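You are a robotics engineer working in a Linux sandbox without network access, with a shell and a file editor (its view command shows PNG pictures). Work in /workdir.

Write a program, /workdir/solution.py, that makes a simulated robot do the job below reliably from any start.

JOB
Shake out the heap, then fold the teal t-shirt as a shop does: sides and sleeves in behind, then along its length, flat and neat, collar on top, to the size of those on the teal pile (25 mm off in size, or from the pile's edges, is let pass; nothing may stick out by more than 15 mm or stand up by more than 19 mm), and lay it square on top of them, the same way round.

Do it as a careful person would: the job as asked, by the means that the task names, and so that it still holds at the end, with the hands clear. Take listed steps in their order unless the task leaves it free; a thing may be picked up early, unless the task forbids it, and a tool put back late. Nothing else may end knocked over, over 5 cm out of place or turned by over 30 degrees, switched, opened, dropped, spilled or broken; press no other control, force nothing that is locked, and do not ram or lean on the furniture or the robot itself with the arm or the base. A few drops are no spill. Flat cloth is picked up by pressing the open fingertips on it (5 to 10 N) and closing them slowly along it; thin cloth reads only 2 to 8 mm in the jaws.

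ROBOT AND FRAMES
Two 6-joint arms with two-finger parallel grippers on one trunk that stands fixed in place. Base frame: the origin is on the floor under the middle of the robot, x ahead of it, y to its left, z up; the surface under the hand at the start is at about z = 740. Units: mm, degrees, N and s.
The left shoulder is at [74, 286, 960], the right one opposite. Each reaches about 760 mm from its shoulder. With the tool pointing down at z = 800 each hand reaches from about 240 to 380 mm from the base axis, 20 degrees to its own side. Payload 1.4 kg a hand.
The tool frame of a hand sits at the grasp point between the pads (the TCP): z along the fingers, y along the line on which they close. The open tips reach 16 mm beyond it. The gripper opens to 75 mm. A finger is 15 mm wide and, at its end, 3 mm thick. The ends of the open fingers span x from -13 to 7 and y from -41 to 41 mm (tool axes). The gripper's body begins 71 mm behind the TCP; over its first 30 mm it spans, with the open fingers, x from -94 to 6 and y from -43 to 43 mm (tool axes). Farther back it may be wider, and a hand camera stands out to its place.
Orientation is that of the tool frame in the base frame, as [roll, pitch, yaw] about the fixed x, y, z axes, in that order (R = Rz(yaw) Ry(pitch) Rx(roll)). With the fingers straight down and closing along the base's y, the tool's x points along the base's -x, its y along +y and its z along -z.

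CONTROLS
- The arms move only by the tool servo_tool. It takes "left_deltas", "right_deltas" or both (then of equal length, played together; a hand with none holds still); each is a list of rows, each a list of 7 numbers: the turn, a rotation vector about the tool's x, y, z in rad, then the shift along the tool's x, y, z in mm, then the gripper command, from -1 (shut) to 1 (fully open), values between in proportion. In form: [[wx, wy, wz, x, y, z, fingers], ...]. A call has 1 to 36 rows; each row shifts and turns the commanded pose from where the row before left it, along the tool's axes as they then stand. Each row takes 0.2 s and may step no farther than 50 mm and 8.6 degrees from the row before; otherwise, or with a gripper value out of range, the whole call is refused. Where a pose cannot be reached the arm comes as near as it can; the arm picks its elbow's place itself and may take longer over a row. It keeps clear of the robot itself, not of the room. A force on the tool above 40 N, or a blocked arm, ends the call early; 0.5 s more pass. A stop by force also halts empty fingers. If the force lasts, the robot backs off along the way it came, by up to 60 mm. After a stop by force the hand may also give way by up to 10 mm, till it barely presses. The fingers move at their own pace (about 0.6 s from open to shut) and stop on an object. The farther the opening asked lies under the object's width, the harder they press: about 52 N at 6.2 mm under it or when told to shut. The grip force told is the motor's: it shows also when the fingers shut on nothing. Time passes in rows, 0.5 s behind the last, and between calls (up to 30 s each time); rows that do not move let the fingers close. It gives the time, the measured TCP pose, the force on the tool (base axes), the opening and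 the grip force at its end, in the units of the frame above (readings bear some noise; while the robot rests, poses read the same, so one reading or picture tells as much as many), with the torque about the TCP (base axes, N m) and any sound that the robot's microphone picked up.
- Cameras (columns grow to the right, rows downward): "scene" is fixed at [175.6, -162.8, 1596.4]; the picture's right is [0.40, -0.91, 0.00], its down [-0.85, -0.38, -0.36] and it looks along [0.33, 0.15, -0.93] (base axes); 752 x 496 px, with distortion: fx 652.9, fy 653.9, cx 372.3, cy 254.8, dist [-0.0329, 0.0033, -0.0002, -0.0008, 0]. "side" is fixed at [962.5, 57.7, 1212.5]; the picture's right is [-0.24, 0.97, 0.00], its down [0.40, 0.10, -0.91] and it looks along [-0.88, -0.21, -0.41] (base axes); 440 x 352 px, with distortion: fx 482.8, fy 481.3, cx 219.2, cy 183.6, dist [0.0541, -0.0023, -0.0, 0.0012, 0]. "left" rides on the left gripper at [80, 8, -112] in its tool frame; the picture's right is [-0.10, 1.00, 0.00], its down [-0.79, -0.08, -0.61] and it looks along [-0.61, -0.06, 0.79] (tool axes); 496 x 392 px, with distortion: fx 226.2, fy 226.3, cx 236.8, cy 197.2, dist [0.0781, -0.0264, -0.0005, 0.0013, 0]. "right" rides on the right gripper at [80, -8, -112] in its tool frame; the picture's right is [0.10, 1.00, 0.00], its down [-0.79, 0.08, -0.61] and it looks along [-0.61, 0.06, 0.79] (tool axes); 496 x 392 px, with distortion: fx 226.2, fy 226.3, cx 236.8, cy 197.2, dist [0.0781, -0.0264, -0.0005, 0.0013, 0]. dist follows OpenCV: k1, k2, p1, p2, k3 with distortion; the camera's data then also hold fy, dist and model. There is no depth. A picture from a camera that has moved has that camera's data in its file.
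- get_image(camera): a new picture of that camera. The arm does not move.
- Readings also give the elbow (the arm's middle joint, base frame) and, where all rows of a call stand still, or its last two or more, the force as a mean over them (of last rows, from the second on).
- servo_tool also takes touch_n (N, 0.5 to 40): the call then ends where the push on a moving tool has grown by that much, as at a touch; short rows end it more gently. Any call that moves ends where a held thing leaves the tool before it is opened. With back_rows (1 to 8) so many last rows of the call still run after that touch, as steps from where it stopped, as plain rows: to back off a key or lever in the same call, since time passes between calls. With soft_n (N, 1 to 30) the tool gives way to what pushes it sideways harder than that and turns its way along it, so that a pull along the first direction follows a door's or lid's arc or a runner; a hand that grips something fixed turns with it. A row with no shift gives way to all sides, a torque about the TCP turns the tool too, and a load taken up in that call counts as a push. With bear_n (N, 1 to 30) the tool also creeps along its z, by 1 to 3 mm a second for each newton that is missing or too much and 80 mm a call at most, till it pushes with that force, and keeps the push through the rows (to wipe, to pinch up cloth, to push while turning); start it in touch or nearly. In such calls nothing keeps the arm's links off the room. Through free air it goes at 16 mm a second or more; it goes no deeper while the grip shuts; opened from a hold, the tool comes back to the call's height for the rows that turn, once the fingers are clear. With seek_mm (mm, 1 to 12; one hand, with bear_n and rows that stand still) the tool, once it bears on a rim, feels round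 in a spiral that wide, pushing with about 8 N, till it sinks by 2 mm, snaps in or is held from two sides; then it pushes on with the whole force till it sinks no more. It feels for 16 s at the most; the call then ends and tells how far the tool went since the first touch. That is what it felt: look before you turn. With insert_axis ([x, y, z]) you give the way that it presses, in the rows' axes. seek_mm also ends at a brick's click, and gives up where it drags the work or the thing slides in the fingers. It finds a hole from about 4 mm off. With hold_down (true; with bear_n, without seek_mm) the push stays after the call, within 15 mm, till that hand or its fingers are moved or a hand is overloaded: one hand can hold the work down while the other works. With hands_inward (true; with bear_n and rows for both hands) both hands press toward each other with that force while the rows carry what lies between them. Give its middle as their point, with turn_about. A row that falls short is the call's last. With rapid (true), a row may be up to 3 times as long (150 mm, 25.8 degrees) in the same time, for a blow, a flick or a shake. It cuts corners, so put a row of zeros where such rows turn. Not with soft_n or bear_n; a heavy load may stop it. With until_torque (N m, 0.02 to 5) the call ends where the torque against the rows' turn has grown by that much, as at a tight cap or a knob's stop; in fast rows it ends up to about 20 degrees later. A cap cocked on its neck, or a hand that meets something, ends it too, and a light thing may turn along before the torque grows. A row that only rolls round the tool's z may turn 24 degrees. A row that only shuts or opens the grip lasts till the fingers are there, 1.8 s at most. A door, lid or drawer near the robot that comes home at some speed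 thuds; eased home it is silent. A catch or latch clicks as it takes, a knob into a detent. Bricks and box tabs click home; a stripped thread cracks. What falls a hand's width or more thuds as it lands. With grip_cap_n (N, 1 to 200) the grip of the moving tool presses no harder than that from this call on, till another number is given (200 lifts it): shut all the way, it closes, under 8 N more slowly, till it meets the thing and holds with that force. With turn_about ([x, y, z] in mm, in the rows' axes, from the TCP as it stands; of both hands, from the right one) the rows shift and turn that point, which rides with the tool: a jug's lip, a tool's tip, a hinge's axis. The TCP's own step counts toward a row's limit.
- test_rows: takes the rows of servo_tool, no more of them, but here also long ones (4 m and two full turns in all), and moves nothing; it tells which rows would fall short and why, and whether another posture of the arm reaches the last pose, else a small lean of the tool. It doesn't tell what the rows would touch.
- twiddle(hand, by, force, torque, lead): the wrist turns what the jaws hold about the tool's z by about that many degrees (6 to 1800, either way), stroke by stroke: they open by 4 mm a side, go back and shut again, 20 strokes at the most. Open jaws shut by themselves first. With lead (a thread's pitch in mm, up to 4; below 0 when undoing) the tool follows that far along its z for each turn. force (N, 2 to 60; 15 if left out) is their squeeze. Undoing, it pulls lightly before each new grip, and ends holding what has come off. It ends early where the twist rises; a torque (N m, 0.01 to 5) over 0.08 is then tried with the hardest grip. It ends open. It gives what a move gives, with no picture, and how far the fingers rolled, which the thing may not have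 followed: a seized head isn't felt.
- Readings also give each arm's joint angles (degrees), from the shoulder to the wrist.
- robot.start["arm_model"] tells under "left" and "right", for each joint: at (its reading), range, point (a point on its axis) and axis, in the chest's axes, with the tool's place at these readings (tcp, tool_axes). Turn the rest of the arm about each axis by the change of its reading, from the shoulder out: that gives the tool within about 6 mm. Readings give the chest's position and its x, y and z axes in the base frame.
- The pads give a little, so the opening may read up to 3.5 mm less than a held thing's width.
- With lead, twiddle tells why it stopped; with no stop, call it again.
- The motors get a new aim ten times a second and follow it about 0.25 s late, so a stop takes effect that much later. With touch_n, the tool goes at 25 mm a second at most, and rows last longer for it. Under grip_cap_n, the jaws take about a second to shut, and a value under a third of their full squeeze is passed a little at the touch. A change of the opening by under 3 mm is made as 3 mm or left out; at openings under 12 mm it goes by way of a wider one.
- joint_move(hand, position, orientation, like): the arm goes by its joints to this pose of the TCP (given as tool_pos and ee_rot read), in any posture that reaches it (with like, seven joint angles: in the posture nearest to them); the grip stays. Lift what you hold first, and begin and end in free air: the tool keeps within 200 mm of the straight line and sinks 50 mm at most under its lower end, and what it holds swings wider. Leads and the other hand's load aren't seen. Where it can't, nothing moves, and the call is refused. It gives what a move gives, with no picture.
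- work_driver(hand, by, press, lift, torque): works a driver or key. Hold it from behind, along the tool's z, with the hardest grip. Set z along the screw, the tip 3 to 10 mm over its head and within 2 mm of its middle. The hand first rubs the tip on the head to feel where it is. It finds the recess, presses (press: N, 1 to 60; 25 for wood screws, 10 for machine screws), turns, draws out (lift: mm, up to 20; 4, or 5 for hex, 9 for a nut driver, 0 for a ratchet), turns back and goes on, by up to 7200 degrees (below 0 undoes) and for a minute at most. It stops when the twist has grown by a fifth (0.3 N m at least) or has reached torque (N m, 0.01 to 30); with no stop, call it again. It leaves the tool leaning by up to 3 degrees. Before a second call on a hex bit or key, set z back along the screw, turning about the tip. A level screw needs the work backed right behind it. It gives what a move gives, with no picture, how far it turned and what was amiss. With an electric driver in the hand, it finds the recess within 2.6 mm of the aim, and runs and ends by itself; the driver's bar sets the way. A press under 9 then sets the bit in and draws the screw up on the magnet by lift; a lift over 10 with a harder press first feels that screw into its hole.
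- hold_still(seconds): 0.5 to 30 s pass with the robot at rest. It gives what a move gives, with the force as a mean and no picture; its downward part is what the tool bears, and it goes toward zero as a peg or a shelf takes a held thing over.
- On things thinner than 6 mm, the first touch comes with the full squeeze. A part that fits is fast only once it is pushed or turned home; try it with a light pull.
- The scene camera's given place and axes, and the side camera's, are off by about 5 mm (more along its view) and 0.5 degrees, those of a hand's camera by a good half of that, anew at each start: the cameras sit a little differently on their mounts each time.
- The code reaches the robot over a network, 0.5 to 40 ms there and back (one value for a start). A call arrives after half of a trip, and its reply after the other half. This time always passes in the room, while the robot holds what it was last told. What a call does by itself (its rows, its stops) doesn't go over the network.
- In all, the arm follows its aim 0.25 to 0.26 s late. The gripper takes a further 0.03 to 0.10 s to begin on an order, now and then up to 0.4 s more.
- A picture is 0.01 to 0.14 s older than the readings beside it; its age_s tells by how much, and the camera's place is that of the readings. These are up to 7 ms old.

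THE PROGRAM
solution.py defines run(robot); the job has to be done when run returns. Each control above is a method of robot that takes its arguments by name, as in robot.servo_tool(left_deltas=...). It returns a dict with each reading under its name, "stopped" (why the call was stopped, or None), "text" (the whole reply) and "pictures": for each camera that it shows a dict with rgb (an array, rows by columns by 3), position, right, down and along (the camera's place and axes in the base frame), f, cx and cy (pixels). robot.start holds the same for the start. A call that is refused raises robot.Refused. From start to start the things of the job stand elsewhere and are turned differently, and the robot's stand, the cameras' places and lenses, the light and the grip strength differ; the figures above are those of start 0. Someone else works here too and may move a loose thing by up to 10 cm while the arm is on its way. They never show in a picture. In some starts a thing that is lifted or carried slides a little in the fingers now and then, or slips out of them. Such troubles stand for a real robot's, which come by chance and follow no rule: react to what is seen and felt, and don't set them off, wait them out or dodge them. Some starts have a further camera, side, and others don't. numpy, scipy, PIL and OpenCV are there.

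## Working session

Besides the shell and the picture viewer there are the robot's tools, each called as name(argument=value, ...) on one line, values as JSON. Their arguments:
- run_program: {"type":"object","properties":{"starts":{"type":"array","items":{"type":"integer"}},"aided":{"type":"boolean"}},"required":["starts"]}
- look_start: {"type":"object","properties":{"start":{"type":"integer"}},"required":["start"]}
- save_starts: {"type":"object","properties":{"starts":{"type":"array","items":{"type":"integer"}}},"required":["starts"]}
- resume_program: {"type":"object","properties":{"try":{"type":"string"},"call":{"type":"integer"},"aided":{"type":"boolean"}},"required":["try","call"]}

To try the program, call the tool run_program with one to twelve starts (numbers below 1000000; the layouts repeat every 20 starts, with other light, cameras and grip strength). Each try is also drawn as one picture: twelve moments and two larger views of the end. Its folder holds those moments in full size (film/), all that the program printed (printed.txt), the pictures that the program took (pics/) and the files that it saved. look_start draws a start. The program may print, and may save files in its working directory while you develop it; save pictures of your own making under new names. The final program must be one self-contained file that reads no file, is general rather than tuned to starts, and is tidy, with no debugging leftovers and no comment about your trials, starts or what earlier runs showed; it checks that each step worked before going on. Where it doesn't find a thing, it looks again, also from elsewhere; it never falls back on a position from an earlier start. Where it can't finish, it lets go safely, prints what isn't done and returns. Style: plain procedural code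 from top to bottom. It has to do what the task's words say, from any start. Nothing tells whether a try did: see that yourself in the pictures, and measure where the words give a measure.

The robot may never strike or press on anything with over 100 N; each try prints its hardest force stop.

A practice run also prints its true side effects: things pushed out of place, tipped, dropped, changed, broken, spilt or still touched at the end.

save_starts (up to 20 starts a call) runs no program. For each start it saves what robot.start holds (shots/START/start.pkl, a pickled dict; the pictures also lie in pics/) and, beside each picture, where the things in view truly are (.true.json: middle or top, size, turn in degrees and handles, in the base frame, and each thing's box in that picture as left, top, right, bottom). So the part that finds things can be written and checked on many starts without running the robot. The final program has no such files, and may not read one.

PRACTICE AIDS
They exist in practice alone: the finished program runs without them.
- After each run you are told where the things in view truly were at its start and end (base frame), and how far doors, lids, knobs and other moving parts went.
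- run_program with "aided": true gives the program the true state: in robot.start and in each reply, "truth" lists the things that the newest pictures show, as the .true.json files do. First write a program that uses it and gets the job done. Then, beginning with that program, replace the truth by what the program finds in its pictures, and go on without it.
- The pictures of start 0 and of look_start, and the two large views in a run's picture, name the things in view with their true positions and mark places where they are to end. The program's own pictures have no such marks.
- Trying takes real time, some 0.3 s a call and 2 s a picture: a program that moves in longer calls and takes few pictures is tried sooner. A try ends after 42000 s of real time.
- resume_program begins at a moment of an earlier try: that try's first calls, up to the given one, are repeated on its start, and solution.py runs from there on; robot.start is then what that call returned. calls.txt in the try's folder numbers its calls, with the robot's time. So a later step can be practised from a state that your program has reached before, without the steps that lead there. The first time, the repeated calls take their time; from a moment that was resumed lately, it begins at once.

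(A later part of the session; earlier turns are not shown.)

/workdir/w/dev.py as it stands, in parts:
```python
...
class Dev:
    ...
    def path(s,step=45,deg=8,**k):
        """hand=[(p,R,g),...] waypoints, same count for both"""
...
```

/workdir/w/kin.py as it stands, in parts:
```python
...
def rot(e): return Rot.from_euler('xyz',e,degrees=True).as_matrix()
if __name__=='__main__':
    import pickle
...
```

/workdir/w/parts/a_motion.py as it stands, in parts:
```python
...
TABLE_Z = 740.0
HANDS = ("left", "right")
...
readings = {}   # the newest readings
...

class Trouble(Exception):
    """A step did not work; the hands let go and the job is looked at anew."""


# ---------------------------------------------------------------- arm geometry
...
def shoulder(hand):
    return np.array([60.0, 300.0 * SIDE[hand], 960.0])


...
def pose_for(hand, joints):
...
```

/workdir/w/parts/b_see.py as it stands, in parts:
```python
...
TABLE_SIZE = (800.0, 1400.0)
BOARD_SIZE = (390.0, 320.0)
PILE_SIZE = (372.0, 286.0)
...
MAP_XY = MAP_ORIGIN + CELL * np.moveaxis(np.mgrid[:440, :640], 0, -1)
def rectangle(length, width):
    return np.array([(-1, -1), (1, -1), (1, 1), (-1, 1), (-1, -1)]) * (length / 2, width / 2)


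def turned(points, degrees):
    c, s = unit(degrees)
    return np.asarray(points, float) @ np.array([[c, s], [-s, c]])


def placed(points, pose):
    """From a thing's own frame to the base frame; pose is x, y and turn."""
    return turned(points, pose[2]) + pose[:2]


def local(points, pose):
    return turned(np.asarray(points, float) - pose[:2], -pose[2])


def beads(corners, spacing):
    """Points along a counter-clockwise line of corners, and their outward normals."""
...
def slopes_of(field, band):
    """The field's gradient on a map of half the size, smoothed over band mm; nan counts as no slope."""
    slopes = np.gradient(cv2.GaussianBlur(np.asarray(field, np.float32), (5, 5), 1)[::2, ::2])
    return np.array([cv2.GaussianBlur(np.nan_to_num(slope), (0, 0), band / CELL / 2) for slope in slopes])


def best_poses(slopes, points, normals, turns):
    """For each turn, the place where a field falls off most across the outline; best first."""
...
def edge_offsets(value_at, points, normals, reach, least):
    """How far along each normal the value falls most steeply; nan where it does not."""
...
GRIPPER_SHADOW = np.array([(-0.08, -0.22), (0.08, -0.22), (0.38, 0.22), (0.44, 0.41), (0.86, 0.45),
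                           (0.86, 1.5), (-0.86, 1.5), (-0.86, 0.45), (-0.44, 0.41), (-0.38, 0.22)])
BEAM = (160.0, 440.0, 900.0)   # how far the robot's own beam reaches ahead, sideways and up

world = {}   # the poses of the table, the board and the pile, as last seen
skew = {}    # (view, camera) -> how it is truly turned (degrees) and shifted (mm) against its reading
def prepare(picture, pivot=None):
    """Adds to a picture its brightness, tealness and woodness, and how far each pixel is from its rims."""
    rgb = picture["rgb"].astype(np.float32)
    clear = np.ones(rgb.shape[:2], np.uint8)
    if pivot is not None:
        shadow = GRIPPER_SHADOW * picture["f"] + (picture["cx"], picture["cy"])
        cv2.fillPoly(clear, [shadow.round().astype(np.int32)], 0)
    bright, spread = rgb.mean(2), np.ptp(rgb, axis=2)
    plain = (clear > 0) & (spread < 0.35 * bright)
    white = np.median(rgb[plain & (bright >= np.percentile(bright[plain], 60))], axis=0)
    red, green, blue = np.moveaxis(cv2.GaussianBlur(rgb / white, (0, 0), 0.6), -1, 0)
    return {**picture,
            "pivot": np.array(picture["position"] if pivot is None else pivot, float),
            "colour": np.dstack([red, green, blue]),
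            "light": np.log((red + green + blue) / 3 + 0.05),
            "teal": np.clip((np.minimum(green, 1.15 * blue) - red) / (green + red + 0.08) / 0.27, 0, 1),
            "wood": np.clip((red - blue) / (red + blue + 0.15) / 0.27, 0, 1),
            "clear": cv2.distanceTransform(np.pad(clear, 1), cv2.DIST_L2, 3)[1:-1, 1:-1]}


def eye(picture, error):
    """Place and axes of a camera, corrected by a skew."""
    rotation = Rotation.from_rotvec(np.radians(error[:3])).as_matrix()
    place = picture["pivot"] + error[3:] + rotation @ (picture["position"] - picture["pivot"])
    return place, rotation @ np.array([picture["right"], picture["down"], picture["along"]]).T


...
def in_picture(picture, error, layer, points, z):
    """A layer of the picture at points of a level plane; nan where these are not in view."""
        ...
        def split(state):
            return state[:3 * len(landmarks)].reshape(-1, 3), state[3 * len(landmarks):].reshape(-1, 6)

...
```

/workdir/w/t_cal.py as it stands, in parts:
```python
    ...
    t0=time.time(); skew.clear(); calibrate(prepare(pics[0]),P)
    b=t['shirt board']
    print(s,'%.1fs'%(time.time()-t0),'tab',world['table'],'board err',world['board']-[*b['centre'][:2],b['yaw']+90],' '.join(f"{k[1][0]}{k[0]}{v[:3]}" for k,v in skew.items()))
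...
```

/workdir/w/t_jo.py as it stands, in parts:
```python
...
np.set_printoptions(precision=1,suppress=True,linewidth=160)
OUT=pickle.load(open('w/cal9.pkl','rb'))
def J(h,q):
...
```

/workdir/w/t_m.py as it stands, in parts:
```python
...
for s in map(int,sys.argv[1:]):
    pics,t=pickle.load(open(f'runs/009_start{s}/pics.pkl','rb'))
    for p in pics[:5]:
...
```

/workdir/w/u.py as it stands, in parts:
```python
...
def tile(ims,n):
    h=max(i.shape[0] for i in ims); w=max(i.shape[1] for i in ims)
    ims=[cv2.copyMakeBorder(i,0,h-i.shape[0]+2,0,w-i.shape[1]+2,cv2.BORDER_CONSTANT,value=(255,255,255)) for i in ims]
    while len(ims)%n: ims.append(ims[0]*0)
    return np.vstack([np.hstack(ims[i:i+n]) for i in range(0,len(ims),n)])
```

View /workdir/runs/007_start3/film.png

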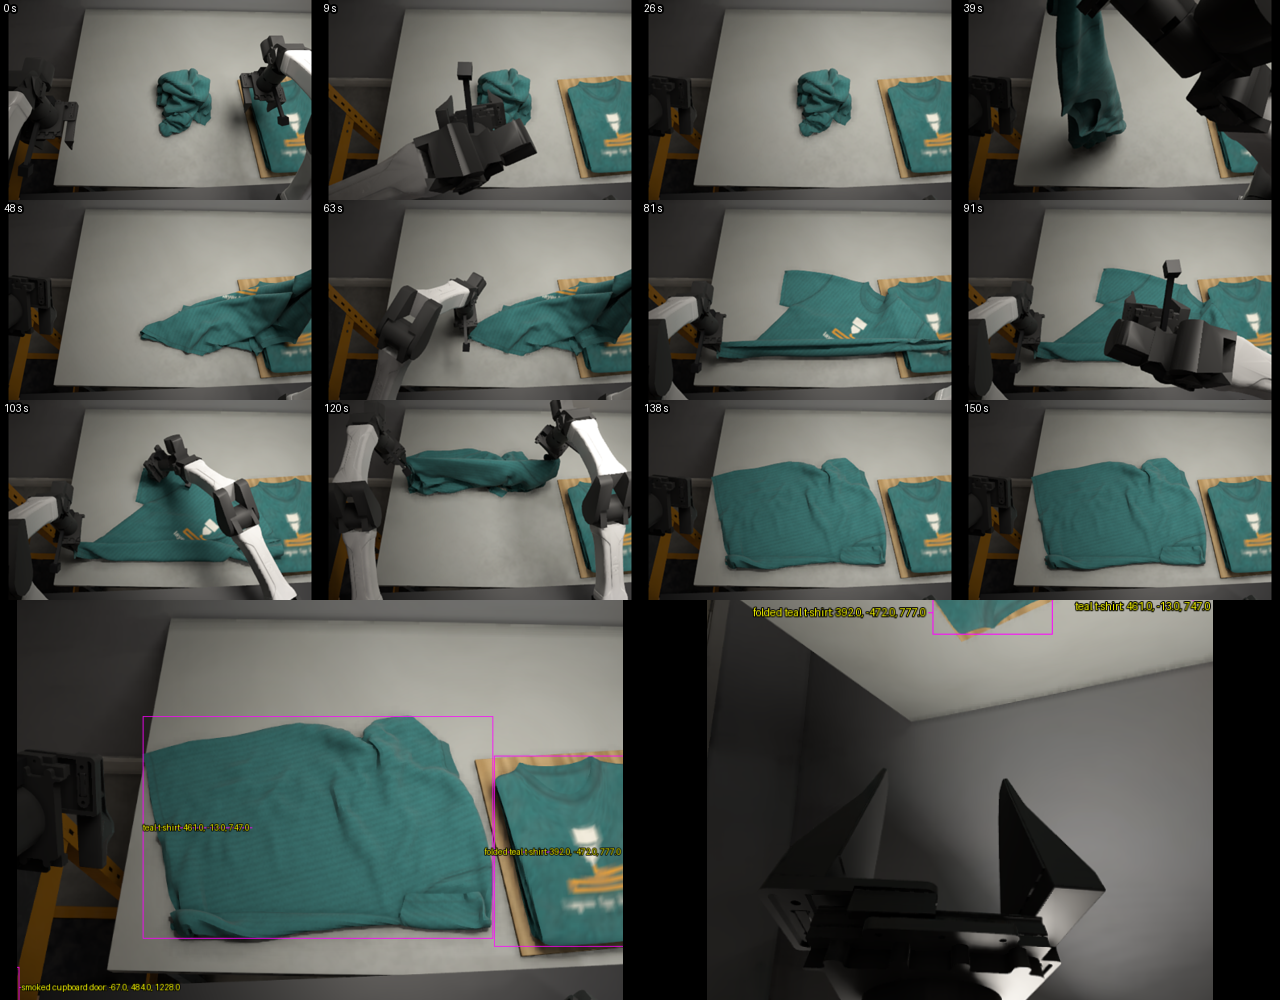

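```bash
cd /workdir; cat > w/t_jo2.py <<'E'
import sys,pickle,time; sys.path.insert(0,'w'); sys.path.insert(0,'w/parts')
import b_see as c
from b_see import *
np.set_printoptions(precision=1,suppress=True,linewidth=200)
OUT=pickle.load(open('w/cal9.pkl','rb'))
def basis(h,q):
    q=np.array(q,float); p0,R0=pose_for(h,q); cols=[]
    for d in np.eye(6)*.01:
        p,R=pose_for(h,q+d); cols.append(np.r_[np.degrees(Rotation.from_matrix(R@R0.T).as_rotvec()),p-p0]/.01)
    B=np.array(cols).T
    # sag: proportional to horizontal lever
    r=np.hypot(*(p0-shoulder(h))[:2])/500
    return np.c_[B,np.kron(np.eye(2),R0),B[:,1]*r,B[:,2]*r]
SIG=np.array([1.5,1.5,1.5,2,2,3,1,1,1,3,3,3,1,1.])
def sight(pics,sk,W,reach):
    out=[]
    for nm,(size,layer,z,least) in {"table": (TABLE_SIZE, "light", TABLE_Z, 0.15),"board":(BOARD_SIZE, "wood", TABLE_Z + 7, 0.35)}.items():
        pts,nr=beads(rectangle(*size),10)
        if nm=='table': keep=nr[:,0]<.5; pts,nr=pts[keep],nr[keep]
        wh,ac=placed(pts,W[nm]),turned(nr,W[nm][2])
        for i,p in enumerate(pics):
            off=edge_offsets(lambda x:in_picture(p,sk[i],layer,x,z),wh,ac,reach,least); place,axes=eye(p,sk[i])
            sure=np.isfinite(off)&(np.linalg.norm(wh-place[:2],axis=1)<2*(place[2]-z))
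            rays=np.c_[wh[sure]+ac[sure]*off[sure,None],np.full(sure.sum(),z)]-place
            out.append((nm,i,z,rays@axes,pts[sure],nr[sure],(rays**2).sum(1)/(place[2]-z)/230,off[sure]))
    return out
RES={}
for s,(w,sk0) in OUT.items():
    pics,t=pickle.load(open(f'runs/009_start{s}/pics.pkl','rb'))
    for p in pics:
        for k in ('position','right','down','along'): p[k]=np.array(p[k],float)
    P=[prepare(p,p['tcp']) for p in pics[1:17]]; B=[basis(p['cam'],p['q']) for p in P]; hi=[HANDS.index(p['cam']) for p in P]
    X=np.zeros((2,14))
    for j,h in enumerate(HANDS):
        Bs=np.vstack([B[j],B[j+2]]); S=np.diag(SIG**2); D=np.diag(np.tile([.3,.3,.3,4,4,4],2)**2)
        X[j]=S@Bs.T@np.linalg.solve(Bs@S@Bs.T+D,np.r_[sk0[0,h],sk0[1,h]])
    W=dict(w); b=t['shirt board']; B0=np.array([*b['centre'][:2],b['yaw']+90])
    sk=[B[i]@X[hi[i]] for i in range(16)]
    def med(sk): 
        o=sight(P,sk,W,25); return np.percentile(np.abs(np.concatenate([x[7] for x in o if x[1]>=4])),[50,90])
    m0=med([np.zeros(6)]*16); m1=med(sk); m2=med([np.r_[k[:3],0,0,0] for k in sk]); X0=X.copy()
    W['board']=B0
    for reach in (25,15,8,5):
        o=sight(P,sk,W,reach)
        def f(x):
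            XX=x[3:].reshape(2,14); T=[(XX/SIG).ravel()]
            E=[eye(P[i],B[i]@XX[hi[i]]) for i in range(16)]
            for nm,i,z,rays,pts,nr,pix,_ in o:
                place,axes=E[i]; r=rays@axes.T; hit=place[:2]+r[:,:2]*(z-place[2])/r[:,2:]
                off=((local(hit,x[:3] if nm=='table' else B0)-pts)*nr).sum(1)/np.maximum(pix,1.5)
                T.append(np.sign(off)*np.sqrt(np.log1p((off/max(1,reach/8))**2))*.6)
            return np.concatenate(T)
        x=least_squares(f,np.r_[W['table'],X.ravel()],max_nfev=10).x; W['table']=x[:3]; X=x[3:].reshape(2,14); sk=[B[i]@X[hi[i]] for i in range(16)]
    print(s,'none',m0,'model',m1,'rot only',m2,'all',med(sk))
    for j in (0,1): print('    ',X[j],'tcp err',(B[6+j]@X[j])[3:],(B[10+j]@X[j])[3:],'pred',(B[6+j]@X0[j])[3:],(B[10+j]@X0[j])[3:])
    RES[s]=(X,W)
pickle.dump(RES,open('w/jo9.pkl','wb'))
A=np.vstack([v[0] for v in RES.values()]); print('mean',A.mean(0)); print('std',A.std(0))
E
python3 w/t_jo2.py
```

```text
20 none [ 6. 13.] model [3. 7.] rot only [4. 8.] all [1.  3.7]
     [-0.2 -0.3 -1.1  0.5  0.1 -1.3  0.1 -0.  -0.1  0.6 -0.2 -0.8  0.6  0.5] tcp err [-0.2 -2.1  2.8] [-1.7 -3.2 -2.6] pred [ 0.7 -0.9  1.1] [ 0.5 -0.8  2.6]
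     [-0.4 -0.1 -0.2 -0.4  0.9 -0.7  0.3  0.2 -0.1  0.3 -0.3 -6.5  0.5 -0.3] tcp err [ 2.3 -1.2  5.9] [-2.1 -2.8  2.6] pred [2.1 1.8 5.1] [ 2.2  1.2 12.7]
21 none [ 6. 15.] model [ 5. 16.] rot only [ 4. 10.] all [1.  4.7]
     [-0.  -1.2 -0.1 -0.7  0.3 -1.  -0.2 -0.7  0.   0.1 -1.3 -3.1  0.9  0.3] tcp err [ 1.6 -1.5  5.9] [-0.7 -1.6  2.8] pred [ 4.5 -1.1  4. ] [ 3.1 -0.5  9.5]
     [-0.8  2.  -0.   0.2  0.6 -1.3 -0.8 -0.5 -0.1 -4.7 -0.8 -3.4  0.3 -0.6] tcp err [ 4.9 -4.1 -8. ] [  1.5  -9.  -14.5] pred [-6.1 -3.7 -3.6] [-4.4 -4.8 -5.6]
22 none [11. 20.] model [4. 7.] rot only [ 4. 11.] all [1. 2.]
     [ 0.  -0.2 -0.   1.5  0.6  6.8 -0.4 -0.2  0.6 -3.8  2.  -4.2  0.6 -0.7] tcp err [1.6 8.5 5.9] [-3.   9.8  2.8] pred [-1.6 -1.  -1.6] [-3.4 -5.9 -7.1]
     [-0.1  0.4  0.3  2.8 -0.4 -1.4  0.2  0.1 -0.2 -3.4  1.1  0.8 -0.5 -0.1] tcp err [-9.4 -2.7 -1.1] [-6.8 -3.6 -4. ] pred [-12.6  -1.7  -4.6] [-11.5   1.2 -17.3]
24 none [ 8. 17.] model [ 5. 15.] rot only [ 7. 15.] all [1. 3.]
     [-0.1 -1.3 -0.   0.3  1.  -2.1 -0.2 -0.3 -0.3 -6.7  0.2  1.4  1.5  0.6] tcp err [ 2.9 -1.4 -1.1] [ 1.8  0.1 -8.1] pred [ 0.5  0.6 -2.4] [ 1.3  1.  -0.1]
     [-0.5  0.1 -0.2 -0.1  2.1 -1.   0.3  0.2 -0.1 -0.1 -0.3 -3.3  0.7 -0.4] tcp err [1.9 1.7 1.2] [-0.3 -0.6 -3.3] pred [ 0.8  1.7 -0.6] [ 1.8 -0.8  2.6]
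25 none [ 8. 18.] model [ 6. 17.] rot only [ 7. 18.] all [ 1. 11.]
     [ 0.2  0.4 -1.8  5.6  0.  -1.3  1.   0.  -0.2 -0.6  1.  -4.2  1.9  0.8] tcp err [-19.3   4.1  -2.7] [-20.8   4.  -36.2] pred [-10.8   0.3  -6.1] [ -8.4   0.  -20.7]
     [ 1.  -2.6  1.5  0.1 -0.6  2.9  0.6 -0.3  0.2  2.   1.  -0.6 -0.6 -0.1] tcp err [-8.8  6.6 14.2] [-5.  12.3 25.7] pred [4.  4.4 5.6] [ 3.8  4.9 13.7]
27 none [ 7. 18.] model [ 6. 18.] rot only [ 8. 14.] all [1. 8.]
     [ 0.8 -1.8  0.7  0.9  0.6  1.7  0.2 -0.3  0.2 -1.6 -0.1 -3.9  0.3 -0.3] tcp err [-2.6  8.9 12.3] [-4.  12.6 14.7] pred [ 1.2 -0.5  3.5] [-0.8 -2.   3.6]
     [ 2.2  2.8 -0.1  1.4 -4.  -3.6  0.2 -1.8 -0.3 -0.7 -1.2 -0.5  0.5 -0.2] tcp err [ -5.3  -0.9 -18.9] [ -7.2   8.7 -37.5] pred [-9.6 -8.8 -1.4] [-9.2 -6.3 -6.6]
29 none [ 6.  15.8] model [ 6. 12.] rot only [ 7. 11.] all [1.  9.8]
     [-0.1 -1.9  1.6 -2.6 -1.3  0.5 -0.  -0.3 -0.1  0.7  1.8 -1.6  0.2  0. ] tcp err [ 3.8 -2.6  6.1] [ 2.8 -2.9 14.4] pred [11.3 -2.8  9.7] [ 7.7 -1.8 22.6]
     [ 1.4  2.5 -0.5  0.5 -1.1  1.9 -0.7 -1.1  0.4 -2.7 -1.7  0.6 -0.1 -0.4] tcp err [  2.1   7.4 -12.5] [  1.2  12.7 -18.6] pred [-2.9  1.5 -2.8] [-1.9  1.4 -4.5]
32 none [12. 20.] model [ 3. 18.] rot only [10. 17.] all [ 1.  14.9]
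     [ 0.8  0.9  0.5  1.4 -1.9 -1.  -0.3  0.5  0.1  1.  -2.8  1.6  0.1  0.5] tcp err [-12.9  -1.5 -11.8] [ -8.3   0.9 -24.3] pred [-9.7  0.9 -7. ] [ -9.1   1.9 -23.2]
     [-0.3 -1.9  0.6 -1.7  0.5  2.2 -0.  -0.   0.3  0.6 -0.7 -2.6  0.9  0.1] tcp err [3.8 0.7 7.1] [ 1.9 -0.5  8.4] pred [7.2 5.  3.6] [ 6.5  3.5 10.5]
33 none [ 5. 16.] model [ 6. 12.] rot only [ 5. 12.] all [1. 3.]
     [ 0.6 -1.2 -0.2 -0.7 -1.3 -4.5  0.2 -0.4 -0.6  1.5  0.8 -3.   1.1  0.7] tcp err [-1.2 -1.8  3.7] [-2.9  0.2 -3.9] pred [ 2.1 -3.7  4.2] [ 2.1 -2.1  9.9]
     [ 0.6  0.5 -1.8  2.2 -1.7  0.2  0.2 -0.2  0.1  0.7 -1.2 -3.5  1.  -0.9] tcp err [ 0.8 -2.2  6.2] [-2.5  0.5 -2. ] pred [-1.2 -3.2  0.2] [-1.1 -3.5 -0.2]
34 none [ 7. 16.] model [ 5. 13.] rot only [ 7. 11.] all [1. 5.]
     [-0.7  0.3 -1.2  0.8  1.2  2.7  0.4  0.1  0.1 -2.3  2.2 -1.3  0.1 -0.3] tcp err [6.  1.6 5.4] [ 1.9 -0.4  6.6] pred [3.5 0.7 1.7] [ 0.8 -1.9  1.2]
     [ 0.7  0.8 -0.8  0.9 -1.8  3.4  0.6 -0.5  0.7 -4.  -3.3 -3.5  0.4 -0.7] tcp err [ 5.3 -0.1  2.6] [1.3 1.5 0.3] pred [ 0.9  5.  -2.1] [ 0.3  7.  -5. ]
38 none [ 9. 19.] model [ 7. 20.] rot only [ 7. 13.] all [1. 5.]
     [-0.4  0.  -1.5  0.4  1.3  2.4  0.   0.3  0.4 -1.7 -1.1 -2.   0.5  0.1] tcp err [6.4 0.5 6.1] [ 2.  -0.5  4.4] pred [6.1 2.1 0.9] [3.6 0.8 3.7]
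     [-0.7  2.2  0.1  1.2 -0.9  4.6 -0.2 -1.9  0.5 -5.2  0.6  3.8 -0.6  0.8] tcp err [ -4.7  -3.  -17.3] [ -1.6  -7.4 -25.4] pred [-8.1 -4.3 -2.7] [-7.3 -4.4 -8.7]
39 none [ 9.  17.3] model [ 4. 10.] rot only [ 4. 11.] all [1. 7.]
     [-0.8  0.3 -1.1  1.7  2.  -0.6  0.4  0.1 -0.2  0.7  1.2  0.3  0.  -0.3] tcp err [-1.6  1.5  3.6] [-1.9 -1.9  2.2] pred [-2.8  2.2  1.2] [-3.  -0.6 -1.2]
     [ 0.1  0.9 -0.6  1.2 -1.   1.6  0.5 -0.7  0.1 -5.2  0.4  1.5 -0.3  0.9] tcp err [-1.2  0.5 -5.4] [-1.4 -0.4 -9.3] pred [-7.5 -2.5 -4.9] [ -7.3  -1.  -16.1]
mean [ 0.1  0.1 -0.2  0.7 -0.2  0.5  0.1 -0.3  0.1 -1.4 -0.1 -1.6  0.4 -0. ]
std [0.7 1.4 0.9 1.5 1.4 2.6 0.4 0.6 0.3 2.4 1.4 2.4 0.6 0.5]
```

```bash
cd /workdir; python3 - <<'E'
s=open('w/parts/b_see.py').read()
s=s[:s.index("world = {}")]+'''# How far a camera is likely to be from its reading: the six joints' offsets (degrees),
# then its turn (degrees) and shift (mm) on its mount.
LIKELY_ERROR = {"left": np.array([0.8, 1.3, 1.3, 1.8, 1.8, 3, 0.4, 0.4, 0.4, 2.5, 2.5, 2.5]),
                "scene": np.array([0.35, 0.35, 0.35, 3.5, 3.5, 3.5])}
LIKELY_ERROR["right"] = LIKELY_ERROR["left"]

world = {}   # the poses of the table, the board and the pile, as last seen


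def prepare(picture, camera, joints=None):
    """Adds to a picture its brightness, tealness and woodness, and how far each pixel is from its rims."""
    rgb = picture["rgb"].astype(np.float32)
    clear = np.ones(rgb.shape[:2], np.uint8)
    if camera in HANDS:
        shadow = GRIPPER_SHADOW * picture["f"] + (picture["cx"], picture["cy"])
        cv2.fillPoly(clear, [shadow.round().astype(np.int32)], 0)
    bright, spread = rgb.mean(2), np.ptp(rgb, axis=2)
    plain = (clear > 0) & (spread < 0.35 * bright)
    white = np.median(rgb[plain & (bright >= np.percentile(bright[plain], 60))], axis=0)
    red, green, blue = np.moveaxis(cv2.GaussianBlur(rgb / white, (0, 0), 0.6), -1, 0)
    return {**picture, "camera": camera, "joints": joints,
            "colour": np.dstack([red, green, blue]),
            "light": np.log((red + green + blue) / 3 + 0.05),
            "teal": np.clip((np.minimum(green, 1.15 * blue) - red) / (green + red + 0.08) / 0.27, 0, 1),
            "wood": np.clip((red - blue) / (red + blue + 0.15) / 0.27, 0, 1),
            "clear": cv2.distanceTransform(np.pad(clear, 1), cv2.DIST_L2, 3)[1:-1, 1:-1]}


def eye(picture, error=None):
    """True place and axes of the camera that took a picture."""
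    camera = picture["camera"]
    error = errors[camera] if error is None else error
    place, axes = np.array(picture["position"]), np.array([picture["right"], picture["down"], picture["along"]]).T
    if camera in HANDS:
        read_tool, read_axes = pose_for(camera, picture["joints"])
        true_tool, true_axes = pose_for(camera, picture["joints"] + error[:6])
        turn = true_axes @ read_axes.T
        place, axes = true_tool + turn @ (place - read_tool), turn @ axes
    return place + axes @ error[-3:], axes @ cv2.Rodrigues(np.radians(error[-6:-3]))[0]


def in_picture(picture, layer, points, z, error=None):
    """A layer of the picture at points of a level plane; nan where these are not in view."""
    place, axes = eye(picture, error)
    rays = (points - place[:2]) @ axes[:2] + (z - place[2]) * axes[2]
    x, y = np.moveaxis(np.clip(rays[..., :2] / np.maximum(rays[..., 2:], 1), -1.4, 1.4), -1, 0)
    k1, k2, p1, p2, k3 = picture["dist"]
    r2 = x * x + y * y
    scale = 1 + k1 * r2 + k2 * r2 ** 2 + k3 * r2 ** 3
    u = (picture["f"] * (x * scale + 2 * p1 * x * y + p2 * (r2 + 2 * x * x)) + picture["cx"]).astype(np.float32)
    v = (picture["fy"] * (y * scale + p1 * (r2 + 2 * y * y) + 2 * p2 * x * y) + picture["cy"]).astype(np.float32)
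    passing = place[:2] + (points - place[:2]) * (place[2] - BEAM[2]) / (place[2] - z)
    hidden = (passing[..., 0] < BEAM[0]) & (np.abs(passing[..., 1]) < BEAM[1])
    values = cv2.remap(picture[layer], u, v, cv2.INTER_LINEAR)
    values[hidden | (r2 > 1.95) | (cv2.remap(picture["clear"], u, v, cv2.INTER_LINEAR) < 2)] = np.nan
    return values


def chart(pictures, layer, z):
    """Maps a layer at height z, each cell mostly from the picture that sees it best."""
    total, weights = 0, 1e-9
    for picture in pictures:
        place, _ = eye(picture)
        slant = np.linalg.norm(MAP_XY - place[:2], axis=-1) / (place[2] - z)
        margin = np.nan_to_num(in_picture(picture, "clear", MAP_XY, z))
        weight = np.minimum(margin / 15, 1) ** 2 / (0.4 + slant ** 2) ** 4
        values = np.nan_to_num(in_picture(picture, layer, MAP_XY, z))
        weight = weight[..., None] if values.ndim == 3 else weight
        total, weights = total + weight * values, weights + weight
    return (total / weights).astype(np.float32), weights > 1e-8


def align(pictures, landmarks, reaches):
    """Adjusts the cameras' errors and the landmarks' poses till all pictures agree on the landmarks' edges."""
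    unknowns = {**{name: world[name] for name in landmarks}, **errors, "wall shadow": np.zeros(1)}
    cuts = np.cumsum([len(value) for value in unknowns.values()])[:-1]
    for reach in reaches:
        sightings = []
        for picture in pictures:
            place, axes = eye(picture)
            for name, (size, layer, z, least) in landmarks.items():
                points, normals = beads(rectangle(*size), 15)
                where, across = placed(points, world[name]), turned(normals, world[name][2])
                off = edge_offsets(lambda p: in_picture(picture, layer, p, z), where, across, reach, least)
                rays = np.c_[where + across * off[:, None], np.full(len(off), z)] - place
                pixel = np.maximum((rays ** 2).sum(1) / (place[2] - z) / 230, 1.5)
                sure = pixel < 9
                sightings.append((name, z, rays[sure] @ axes, points[sure], normals[sure], pixel[sure]))

        def misfit(state):
            trial = dict(zip(unknowns, np.split(state, cuts)))
            terms = [trial[camera] / LIKELY_ERROR[camera] for camera in errors] + [trial["wall shadow"] / 10]
            eyes = [eye(picture, trial[picture["camera"]]) for picture in pictures]
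            for index, (name, z, rays, points, normals, pixel) in enumerate(sightings):
                place, axes = eyes[index // len(landmarks)]
                rays = rays @ axes.T
                hits = place[:2] + rays[:, :2] * (z - place[2]) / rays[:, 2:]
                off = ((local(hits, trial[name]) - points) * normals).sum(1)
                off = (off - trial["wall shadow"] * (normals[:, 0] > 0.5) * (name == "table")) / pixel
                terms.append(0.7 * np.sign(off) * np.sqrt(np.log1p((off / max(0.7, reach / 10)) ** 2)))
            return np.concatenate(terms)

        state = least_squares(misfit, np.concatenate(list(unknowns.values())), max_nfev=10).x
        unknowns = dict(zip(unknowns, np.split(state, cuts)))
        world.update({name: unknowns[name] for name in landmarks})
        errors.update({camera: unknowns[camera] for camera in errors})


def best_wrist(pictures, landmarks):
    """Tries all likely offsets of a wrist and gives those that show the landmarks' edges best."""
    trials = np.zeros((13 * 11 * 13, 12))
    trials[:, 3:6] = np.mgrid[-6:7, -5:6, -9:10:1.5].reshape(3, -1).T
    score = -(trials ** 2).sum(1) / 30
    for name, (size, layer, z, least) in landmarks.items():
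        points, normals = beads(rectangle(*size), 25)
        where, across = placed(points, world[name]), turned(normals, world[name][2])
        line = where[:, None] + across[:, None] * np.array([-35, -12, 12])[:, None]
        for index, trial in enumerate(trials):
            for picture in pictures:
                deep, inside, outside = in_picture(picture, layer, line, z, trial).T
                score[index] += np.nansum(np.clip((inside - outside) / least, 0, 2) * (deep > outside))
    return trials[score.argmax()]


def calibrate(high, low):
    """Finds the table, the board, and how the arms and cameras truly stand against their readings."""
    slopes = sum(slopes_of(in_picture(picture, "light", MAP_XY, TABLE_Z), 20) for picture in high)
    world["table"] = best_poses(slopes, *beads(rectangle(*TABLE_SIZE), 20), range(-30, 31, 2))[0]
    landmarks = {"table": (TABLE_SIZE, "light", TABLE_Z, 0.12)}
    align(high, landmarks, (80, 60, 40, 20))
    slopes = sum(slopes_of(in_picture(picture, "teal", MAP_XY, TABLE_Z + 40), 15) for picture in high)
    world["board"] = best_poses(slopes, *beads(rectangle(*PILE_SIZE), 10), range(-44, 45, 2))[0]
    landmarks["board"] = (BOARD_SIZE, "wood", TABLE_Z + 7, 0.35)
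    align(high, landmarks, (35, 20))
    for hand in HANDS:
        errors[hand] = best_wrist([picture for picture in high if picture["camera"] == hand], landmarks)
    align(high + low, landmarks, (30, 20, 12, 8, 5))


def over_table(points, margin=0):
    return (np.abs(local(points, world["table"])) < np.array(TABLE_SIZE) / 2 - margin).all(-1)
'''
open('w/parts/b_see.py','w').write(s)
s=open('w/parts/a_motion.py').read()
s=s.replace("\n\n\nclass Trouble",'\nerrors = {"left": np.zeros(12), "right": np.zeros(12), "scene": np.zeros(6)}   # see LIKELY_ERROR\n\n\nclass Trouble')
open('w/parts/a_motion.py','w').write(s)
E
cat > w/t_cal.py <<'E'
import sys,pickle,time; sys.path.insert(0,'w'); sys.path.insert(0,'w/parts')
import b_see as c
from b_see import *
np.set_printoptions(precision=1,suppress=True,linewidth=200)
OUT={}; J=pickle.load(open('w/jo9.pkl','rb'))
for s in map(int,sys.argv[1:]):
    pics,t=pickle.load(open(f'runs/009_start{s}/pics.pkl','rb'))
    P=[]
    for p in pics[:17]:
        q=None
        if p['cam']!='scene':
            A=np.array([p['right'],p['down'],p['along']]).T; q=p['q']
        P.append(prepare(p,p['cam'],q))
    for k in errors: errors[k]=errors[k]*0
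    t0=time.time(); calibrate(P[:5],P[5:])
    b=t['shirt board']
    print(s,'%.1fs'%(time.time()-t0),'tab',world['table'],'board err',world['board']-[*b['centre'][:2],b['yaw']+90],'scene',errors['scene'])
    for j,h in enumerate(HANDS):
        print('    ',errors[h],'tcp',*[pose_for(h,P[k+j]['joints']+errors[h][:6])[0]-pose_for(h,P[k+j]['joints'])[0] for k in (7,11)])
E
python3 w/t_cal.py 20 21 22 24 25 27 > w/o1 & python3 w/t_cal.py 29 32 33 34 38 39 > w/o2; wait; cat w/o1 w/o2
```

```text
20 27.5s tab [ 555.7 -420.4  -14.5] board err [1.7 4.3 0.5] scene [ 0.2  0.   0.2 -0.7 -2.4  2.4]
     [ 0.3  0.3 -0.5  0.6  0.  -1.7 -0.1  0.   0.  -0.9  1.1 -3.8] tcp [-0.5  0.9  0.4] [-0.3  2.1 -1. ]
     [ 0.4  0.1 -0.7  0.1  0.8 -0.4  0.1 -0.2 -0.1  0.3  2.3 -2.3] tcp [2.1 5.2 2.4] [1.2 6.8 3.5]
21 26.2s tab [ 523.4 -391.3   -9. ] board err [-18.2  -5.3  -0.9] scene [ 0.2  0.6  0.8  2.8 -1.3  2.4]
     [-1.4 -0.1  0.2 -0.7 -0.1 -1.2 -0.2  0.1  0.1 -0.9  4.9 -4.9] tcp [  0.7 -10.8  -0.4] [  0.6 -16.7   1.3]
     [-1.4  0.2  0.2  2.3  0.5 -0.5 -0.1  0.2  0.   1.7  2.3  0.2] tcp [-9.9 -9.6 -2.2] [ -7.8 -14.9  -9.9]
22 23.5s tab [ 539.  -368.9   -4.9] board err [-19.6  -8.   -0.7] scene [0.1 0.4 0.5 2.9 0.6 0.4]
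     [-1.4 -2.   2.3  0.4  0.3  7.1 -0.1  0.1 -0.   3.7  5.8  1.2] tcp [-9.9 -1.8  3.2] [-8.3 -8.3  5.2]
     [-0.7  0.8 -1.2  5.4 -0.3 -0.9 -0.   0.   0.1 -1.6  0.6 -3.7] tcp [-16.7  -8.2   1.2] [-14.8 -10.2 -13.3]
24 29.2s tab [ 532.9 -420.4  -11.7] board err [-2.1  3.5  0.2] scene [-0.4 -0.1 -0.2 -0.4  1.9  1.8]
     [-0.1  0.4 -0.2  0.8  0.7 -2.6 -0.1  0.2  0.1 -0.1  5.4  6. ] tcp [-3.2 -0.2 -1.5] [-2.3 -1.  -4.7]
     [-0.4  0.1  0.1 -0.2  2.2 -0.9  0.1 -0.2 -0.2  0.7  1.3  0. ] tcp [ 0.3  3.2 -0.8] [ 0.4  1.5 -0.9]
25 28.0s tab [ 528.5 -382.8   -6.5] board err [10.9 12.6  1.7] scene [ 0.4 -0.6 -0.6 -3.6 -1.5 -1.7]
     [ 1.2  2.1 -0.8  5.6  0.1 -2.1 -0.3 -0.5 -0.5  0.3  3.2  0.9] tcp [-20.9   9.2  -8.2] [-18.   13.1 -29.9]
     [ 2.   0.4 -0.6 -0.9 -0.3  2.9  0.  -0.1 -0.1  1.7  4.8 -3.3] tcp [ 3.7 16.2  0.4] [ 2.5 24.7  2.7]
27 21.4s tab [ 498.8 -422.1  -13. ] board err [-29.5  -8.8  -1.4] scene [-0.3  0.9  0.   5.5  2.2 -0.7]
     [-1.9 -2.   1.5  0.5  0.4  1.9 -0.3 -0.2 -0.2  0.4  4.3 -0.7] tcp [-8.8 -9.1  6.6] [ -7.  -18.   10.3]
     [-0.7  0.7 -0.8  5.1 -2.2 -4.  -0.4 -0.   0.1 -4.1  1.5 -0.6] tcp [-16.2 -16.2   0.1] [-15.3 -18.2 -14.4]
29 26.8s tab [ 525.8 -393.8   -8.7] board err [-14.1  -3.6  -1.7] scene [ 0.2  0.4  1.2  1.8 -2.7  5.7]
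     [-1.  -0.2  0.3 -2.5 -1.2  0.8  0.   0.2  0.1  1.3  2.8 -7.8] tcp [  8.2 -11.2   0.2] [  6.3 -14.9   6.8]
     [-1.1  0.7 -0.8  2.1  0.7  1.4 -0.3  0.1  0.2 -0.7  2.3  1.9] tcp [-5.  -5.  -0.6] [-4.1 -9.5 -6.9]
32 29.3s tab [ 654.9 -145.7   15. ] board err [11.   6.1  1. ] scene [-0.6 -0.7 -0.3 -2.7  2.9  1.5]
     [ 1.6  0.2 -0.2  2.9 -1.7 -0.8  0.  -0.3 -0.5  3.6  0.1  2. ] tcp [-10.8   6.5   0.2] [-8.4 12.7 -7.7]
     [ 0.7  0.5  0.2 -3.4 -0.1  2.2 -0.2 -0.1 -0.  -0.3  5.1 -4.2] tcp [11.8  8.2 -3.8] [ 9.5 10.6  2.3]
33 22.4s tab [ 641.5 -207.     9.2] board err [-8.4 -8.7 -0.8] scene [ 0.1  0.7  0.4  4.3 -1.3  0.9]
     [-0.3  0.2 -0.4 -0.3 -1.3 -5.2 -0.3 -0.1 -0.4  2.4 -0.1 -2.5] tcp [  1.2 -10.3   0.8] [  1.8 -11.7   1.9]
     [-0.2  0.4  0.   1.1 -1.9  0.2 -0.6 -0.2 -0.  -1.   2.1 -5.6] tcp [-4.3 -6.9 -2.2] [-3.8 -7.4 -6.6]
34 27.8s tab [ 647.4 -168.5   12.4] board err [-3.6  0.3 -0.3] scene [-0.   0.4  0.1  1.3 -0.3  0.1]
     [-0.5  1.1 -1.7  0.7  1.   2.9  0.  -0.1 -0.2  2.   3.7 -3.6] tcp [5.  0.9 0.3] [ 1.9 -0.7 -1.9]
     [ 0.4  0.6 -0.4  0.7 -1.5  3.8 -0.6 -0.6 -0.1 -2.4  2.8  0. ] tcp [-1.8  1.3 -1.6] [-1.3  3.4 -4.5]
38 27.5s tab [ 609.9 -227.     8.4] board err [-29.5 -10.5  -1.9] scene [-1.   0.4  0.7  0.5  6.3 -6.2]
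     [-2.2 -0.3  0.3 -0.3  1.2  2.4  0.1  0.1  0.3 -2.6  3.3 -5.4] tcp [-0.9 -9.5  0.4] [ -1.8 -18.8   1.6]
     [-1.7  1.7 -1.   5.8 -0.4  5.5 -0.3 -0.   0.2  0.2  3.  -4.8] tcp [-21.  -10.7  -4.8] [-17.3 -16.9 -25. ]
39 19.0s tab [ 652.  -177.9   11.5] board err [-13.6  -5.7  -0.4] scene [-0.2  0.2  0.1  1.3  1.4 -2.2]
     [-1.2  0.9 -1.1  1.5  1.7 -0.6  0.  -0.  -0.1 -0.1  1.  -5.2] tcp [-2.  -3.7 -0.4] [-2.9 -9.1 -4.9]
     [-0.5  0.6 -0.4  3.  -0.9  1.8 -0.4 -0.2 -0.1 -0.   1.6  0.6] tcp [-11.1  -6.4  -1.7] [ -9.1  -8.  -11.2]
```

```bash
cd /workdir; for s in 20 21 22 24 25 27 29 32 33 34 38 39; do echo "== $s"; grep -A3 '^push' runs/009_start$s/log.txt | grep -v '^--' | awk 'NR%4==1 || NR%4==3' | cut -c1-110; done
```

```text
== 20
push [ 362. -517.] -104.0 (0, np.float64(256.0))
#30 1r 24.2s 5  |r 318,-702,760 e1,-4,10 F-1,2,2 w74.7
push [ 382. -454.] -105.0 (0, np.float64(74.99999999999999))
#42 26r 41.6s 5  |r 435,-274,758 e5,-0,8 F0,-1,1 w75.0
== 21
push [ 364. -506.] -99.0 (0, np.float64(261.0))
#30 1r 23.6s 5  |r 335,-695,760 e-0,-4,10 F1,-3,6 w74.5
push [ 377. -427.] -99.0 (0, np.float64(81.0))
#42 28r 41.3s 5  |r 411,-241,758 e5,2,7 F1,-1,1 w75.0
== 22
push [ 392. -538.] -86.0 (21, np.float64(274.0))
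#30 1r 23.5s 5  |r 407,-732,768 e1,-3,17 F-0,-1,8 w74.9
push [ 389. -460.] -87.0 (0, np.float64(92.99999999999999))
#42 1r 40.7s 5  |r 384,-273,758 e4,0,8 F-1,1,8 w74.7
== 24
push [ 345. -598.] -95.0 (24, np.float64(265.0))
#30 1r 23.5s 5  |r 329,-791,763 e1,-4,12 F1,-0,2 w75.0
push [ 355. -532.] -97.0 (0, np.float64(82.99999999999999))
#42 1r 40.5s 5  |r 381,-346,757 e4,0,7 F0,1,8 w74.8
== 25
push [ 346. -549.] -101.0 (9, np.float64(259.0))
#30 1r 23.7s 5  |r 311,-745,762 e2,-5,11 F0,-2,5 w74.9
push [ 362. -493.] -104.0 (0, np.float64(76.0))
#42 1r 41.1s 5  |r 409,-311,756 e2,1,6 F2,-0,4 w74.7
== 27
push [ 335. -582.] -89.0 (21, np.float64(271.0))
#30 1r 23.4s 5  |r 340,-778,769 e1,-5,17 F-0,-1,6 w74.4
push [ 329. -499.] -87.0 (0, np.float64(92.99999999999999))
#42 21r 40.5s 5  |r 325,-312,758 e6,1,8 F-2,-0,10 w74.6
== 29
push [ 363. -571.] -100.0 (18, np.float64(260.0))
#30 1r 23.4s 5  |r 332,-762,762 e2,-2,11 F0,-0,3 w74.9
push [ 381. -499.] -102.0 (0, np.float64(77.99999999999999))
#42 1r 40.8s 5  |r 424,-317,757 e5,-1,7 F-0,-0,4 w74.5
== 32
push [ 545. -380.] -77.0 (39, np.float64(283.0))
#30 1r 23.9s 5  |r 592,-559,759 e5,1,8 F2,-0,1 w75.0
push [ 534. -309.] -77.0 (0, np.float64(103.0))
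#42 16r 41.5s 5  |r 496,-126,759 e4,0,9 F1,1,0 w74.8
== 33
push [ 578. -345.] -73.0 (48, np.float64(287.0))
#30 2r 22.7s 5  |r 644,-521,778 e12,-2,28 F2,-0,9 w75.2
push [ 561. -253.] -71.0 (0, np.float64(108.99999999999999))
#42 42r 39.9s 5  |r 508,-71,766 e8,5,16 F1,0,2 w74.8
== 34
push [ 519. -381.] -80.0 (30, np.float64(280.0))
#30 1r 22.8s 5  |r 554,-566,761 e2,1,10 F-2,1,2 w75.0
push [ 512. -306.] -84.0 (0, np.float64(96.00000000000001))
#42 20r 39.9s 5  |r 495,-120,760 e2,-0,10 F-1,0,2 w75.0
== 38
push [ 513. -420.] -71.0 (36, np.float64(289.0))
#30 1r 23.6s 5  |r 578,-598,771 e4,-1,20 F-1,0,9 w74.7
push [ 493. -345.] -74.0 (0, np.float64(106.0))
#42 1r 40.8s 5  |r 445,-163,760 e4,2,10 F-1,1,5 w74.7
== 39
push [ 540. -370.] -71.0 (39, np.float64(289.0))
#30 1r 23.3s 5  |r 606,-546,763 e5,-1,12 F1,0,2 w75.1
push [ 516. -292.] -71.0 (0, np.float64(108.99999999999999))
#42 9r 40.5s 5  |r 459,-116,758 e4,-0,8 F-0,0,1 w75.1
```

```bash
cd /workdir; cat > w/t_jo3.py <<'E'
import sys,pickle,time,os; sys.path.insert(0,'w'); sys.path.insert(0,'w/parts')
import b_see as c
from b_see import *
np.set_printoptions(precision=1,suppress=True,linewidth=200)
J=pickle.load(open('w/jo9.pkl','rb'))
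def jac(h,q):
    q=np.array(q,float); p0,R0=pose_for(h,q); cols=[]
    for d in np.eye(6)*.01:
        p,R=pose_for(h,q+d); cols.append(np.r_[np.degrees(Rotation.from_matrix(R@R0.T).as_rotvec()),p-p0]/.01)
    return np.array(cols).T,R0,np.hypot(*(p0-shoulder(h))[:2])/500
def eye6(p,e):
    R=cv2.Rodrigues(np.radians(e[:3]))[0]
    return p['pivot']+e[3:]+R@(p['position']-p['pivot']),R@np.array([p['right'],p['down'],p['along']]).T
if not os.path.exists('w/sight.pkl'):
    c.eye=lambda p,e=None: eye6(p,p['e']); ALL={}
    for s,(X,W) in J.items():
        pics,t=pickle.load(open(f'runs/009_start{s}/pics.pkl','rb')); P=[]; S=[]
        for p in pics[:17]:
            for k in ('position','right','down','along'): p[k]=np.array(p[k],float)
            p=prepare(p,p['cam']); p['pivot']=p.get('tcp',p['position']); p['e']=np.zeros(6)
            if p['cam']!='scene':
                B,R0,r=jac(p['cam'],p['q']); p['e']=np.c_[B,np.kron(np.eye(2),R0),B[:,1]*r,B[:,2]*r]@X[HANDS.index(p['cam'])]
            place,axes=eye6(p,p['e'])
            for nm,(size,layer,z,least) in {"table": (TABLE_SIZE, "light", TABLE_Z, 0.15),"board":(BOARD_SIZE, "wood", TABLE_Z + 7, 0.35)}.items():
                pts,nr=beads(rectangle(*size),10); wh,ac=placed(pts,W[nm]),turned(nr,W[nm][2])
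                off=edge_offsets(lambda x:in_picture(p,layer,x,z),wh,ac,20 if p['cam']=='scene' else 8,least)
                rays=np.c_[wh+ac*off[:,None],np.full(len(off),z)]-place; pix=np.maximum((rays**2).sum(1)/(place[2]-z)/230,1.5); sure=pix<9
                if nm=='table': sure&=nr[:,0]<.5
                S.append((nm,len(P),z,rays[sure]@axes,pts[sure],nr[sure],pix[sure]))
            P.append({k:p.get(k) for k in ('position','right','down','along','pivot','cam','q','e')})
        ALL[s]=(P,S,W)
    pickle.dump(ALL,open('w/sight.pkl','wb'))
ALL=pickle.load(open('w/sight.pkl','rb'))
def Z(B,rot): B=B.copy(); B[slice(3,6) if rot else slice(0,3)]=0; return B
MODELS={
'joint':(lambda B,R,r:np.c_[B,np.kron(np.eye(2),R)],[1.5,1.5,1.5,2,2,3,.4,.4,.4,2.5,2.5,2.5]),
'rotj':(lambda B,R,r:np.c_[Z(B,1)[:,[0,3,4,5]],np.kron(np.eye(2),R)],[1,3,3,3,.4,.4,.4,2.5,2.5,2.5]),
'rottool':(lambda B,R,r:np.kron(np.eye(2),R),[3,3,3,3,3,3]),
'rotj+pos':(lambda B,R,r:np.c_[Z(B,1)[:,[0,3,4,5]],np.kron(np.eye(2),R),B[:,:5]],[1,3,3,3,.4,.4,.4,2.5,2.5,2.5,.3,.3,.3,.4,.4]),
}
def fit(s,basis,sig,free=True,extra=None):
    P,S,W=ALL[s]; sig=np.array(sig,float); n=len(sig)
    Bs=[np.eye(6) if p['cam']=='scene' else basis(*jac(p['cam'],p['q'])) for p in P]
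    def f(x,parts=False):
        E={'scene':x[6:12],'left':x[12:12+n],'right':x[12+n:12+2*n]}
        T=[E['scene']/[.35,.35,.35,3.5,3.5,3.5],E['left']/sig,E['right']/sig,(x[3:6]-W['board'])*(0 if free else 3),x[-3:]/3]
        if extra: T+=[extra(h,E[h]) for h in HANDS]
        ey=[eye6(p,B@E[p['cam']]) for p,B in zip(P,Bs)]; O=[]
        for nm,i,z,rays,pts,nr,pix in S:
            place,axes=ey[i]; r=rays@axes.T; hit=place[:2]+r[:,:2]*(z+(x[-3] if nm=='board' else 0)-place[2])/r[:,2:]
            off=(((local(hit,x[:3] if nm=='table' else x[3:6])-pts)*nr).sum(1)-x[-1 if nm=='table' else -2])/pix; O.append(off)
        O=np.concatenate(O)
        if parts: return O
        return np.concatenate(T+[.5*np.sign(O)*np.sqrt(np.log1p((O/.6)**2))])
    x0=np.r_[W['table'],W['board'],np.zeros(6+2*n+3)]
    for j,h in enumerate(HANDS):
        A=np.vstack([B for p,B in zip(P,Bs) if p['cam']==h]); b=np.concatenate([p['e'] for p in P if p['cam']==h]); w=np.tile([3,3,3,.3,.3,.3],len(b)//6)
        x0[12+j*n:12+(j+1)*n]=np.linalg.lstsq(np.vstack([A*w[:,None],np.diag(1/sig)]),np.r_[b*w,np.zeros(n)],rcond=None)[0]
    r=least_squares(f,x0,max_nfev=40); return r.cost,r.x[3:6]-W['board'],np.median(np.abs(f(r.x,1))),r.x
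if __name__=='__main__':
  for m in sys.argv[1:]:
    R=[fit(s,*MODELS[m]) for s in ALL]
    print(m,'cost',np.array([r[0] for r in R]).round(),'\n  berr',np.array([np.hypot(*r[1][:2]) for r in R]),'med %.2f'%np.mean([r[2] for r in R]),'bias',np.mean([r[3][-3:] for r in R],0))
E
python3 w/t_jo3.py; python3 w/t_jo3.py joint rotj > w/o1 & python3 w/t_jo3.py rottool rotj+pos > w/o2; wait; cat w/o1 w/o2
```

```text
joint cost [46. 61. 39. 52. 86. 55. 61. 40. 52. 39. 56. 38.] 
  berr [ 6.1 12.5 12.6  2.3  8.6 16.3  7.2  8.9  4.9  1.   8.8 11.7] med 0.19 bias [-1.1  0.7  0. ]
rotj cost [ 53.  75.  71.  72. 105.  79.  63.  73.  61.  49.  74.  67.] 
  berr [ 1.6  3.   3.3  2.6  3.6 14.4  7.5  2.9  2.5  1.7 16.5  5.9] med 0.22 bias [-1.3  2.   0. ]
rottool cost [ 91. 148. 159. 111. 240. 158. 172. 196. 108.  87. 175. 151.] 
  berr [ 4.1  8.3 24.3 13.6  0.8 21.9  6.2 13.   7.1  3.6 30.  10.9] med 0.37 bias [1.4 3.1 0. ]
rotj+pos cost [48. 66. 53. 60. 92. 68. 54. 49. 55. 43. 65. 53.] 
  berr [ 4.   7.7  3.4  2.9  4.2 14.2  6.3  1.6  4.9  2.   7.2  2.2] med 0.19 bias [-1.   1.5  0. ]
```

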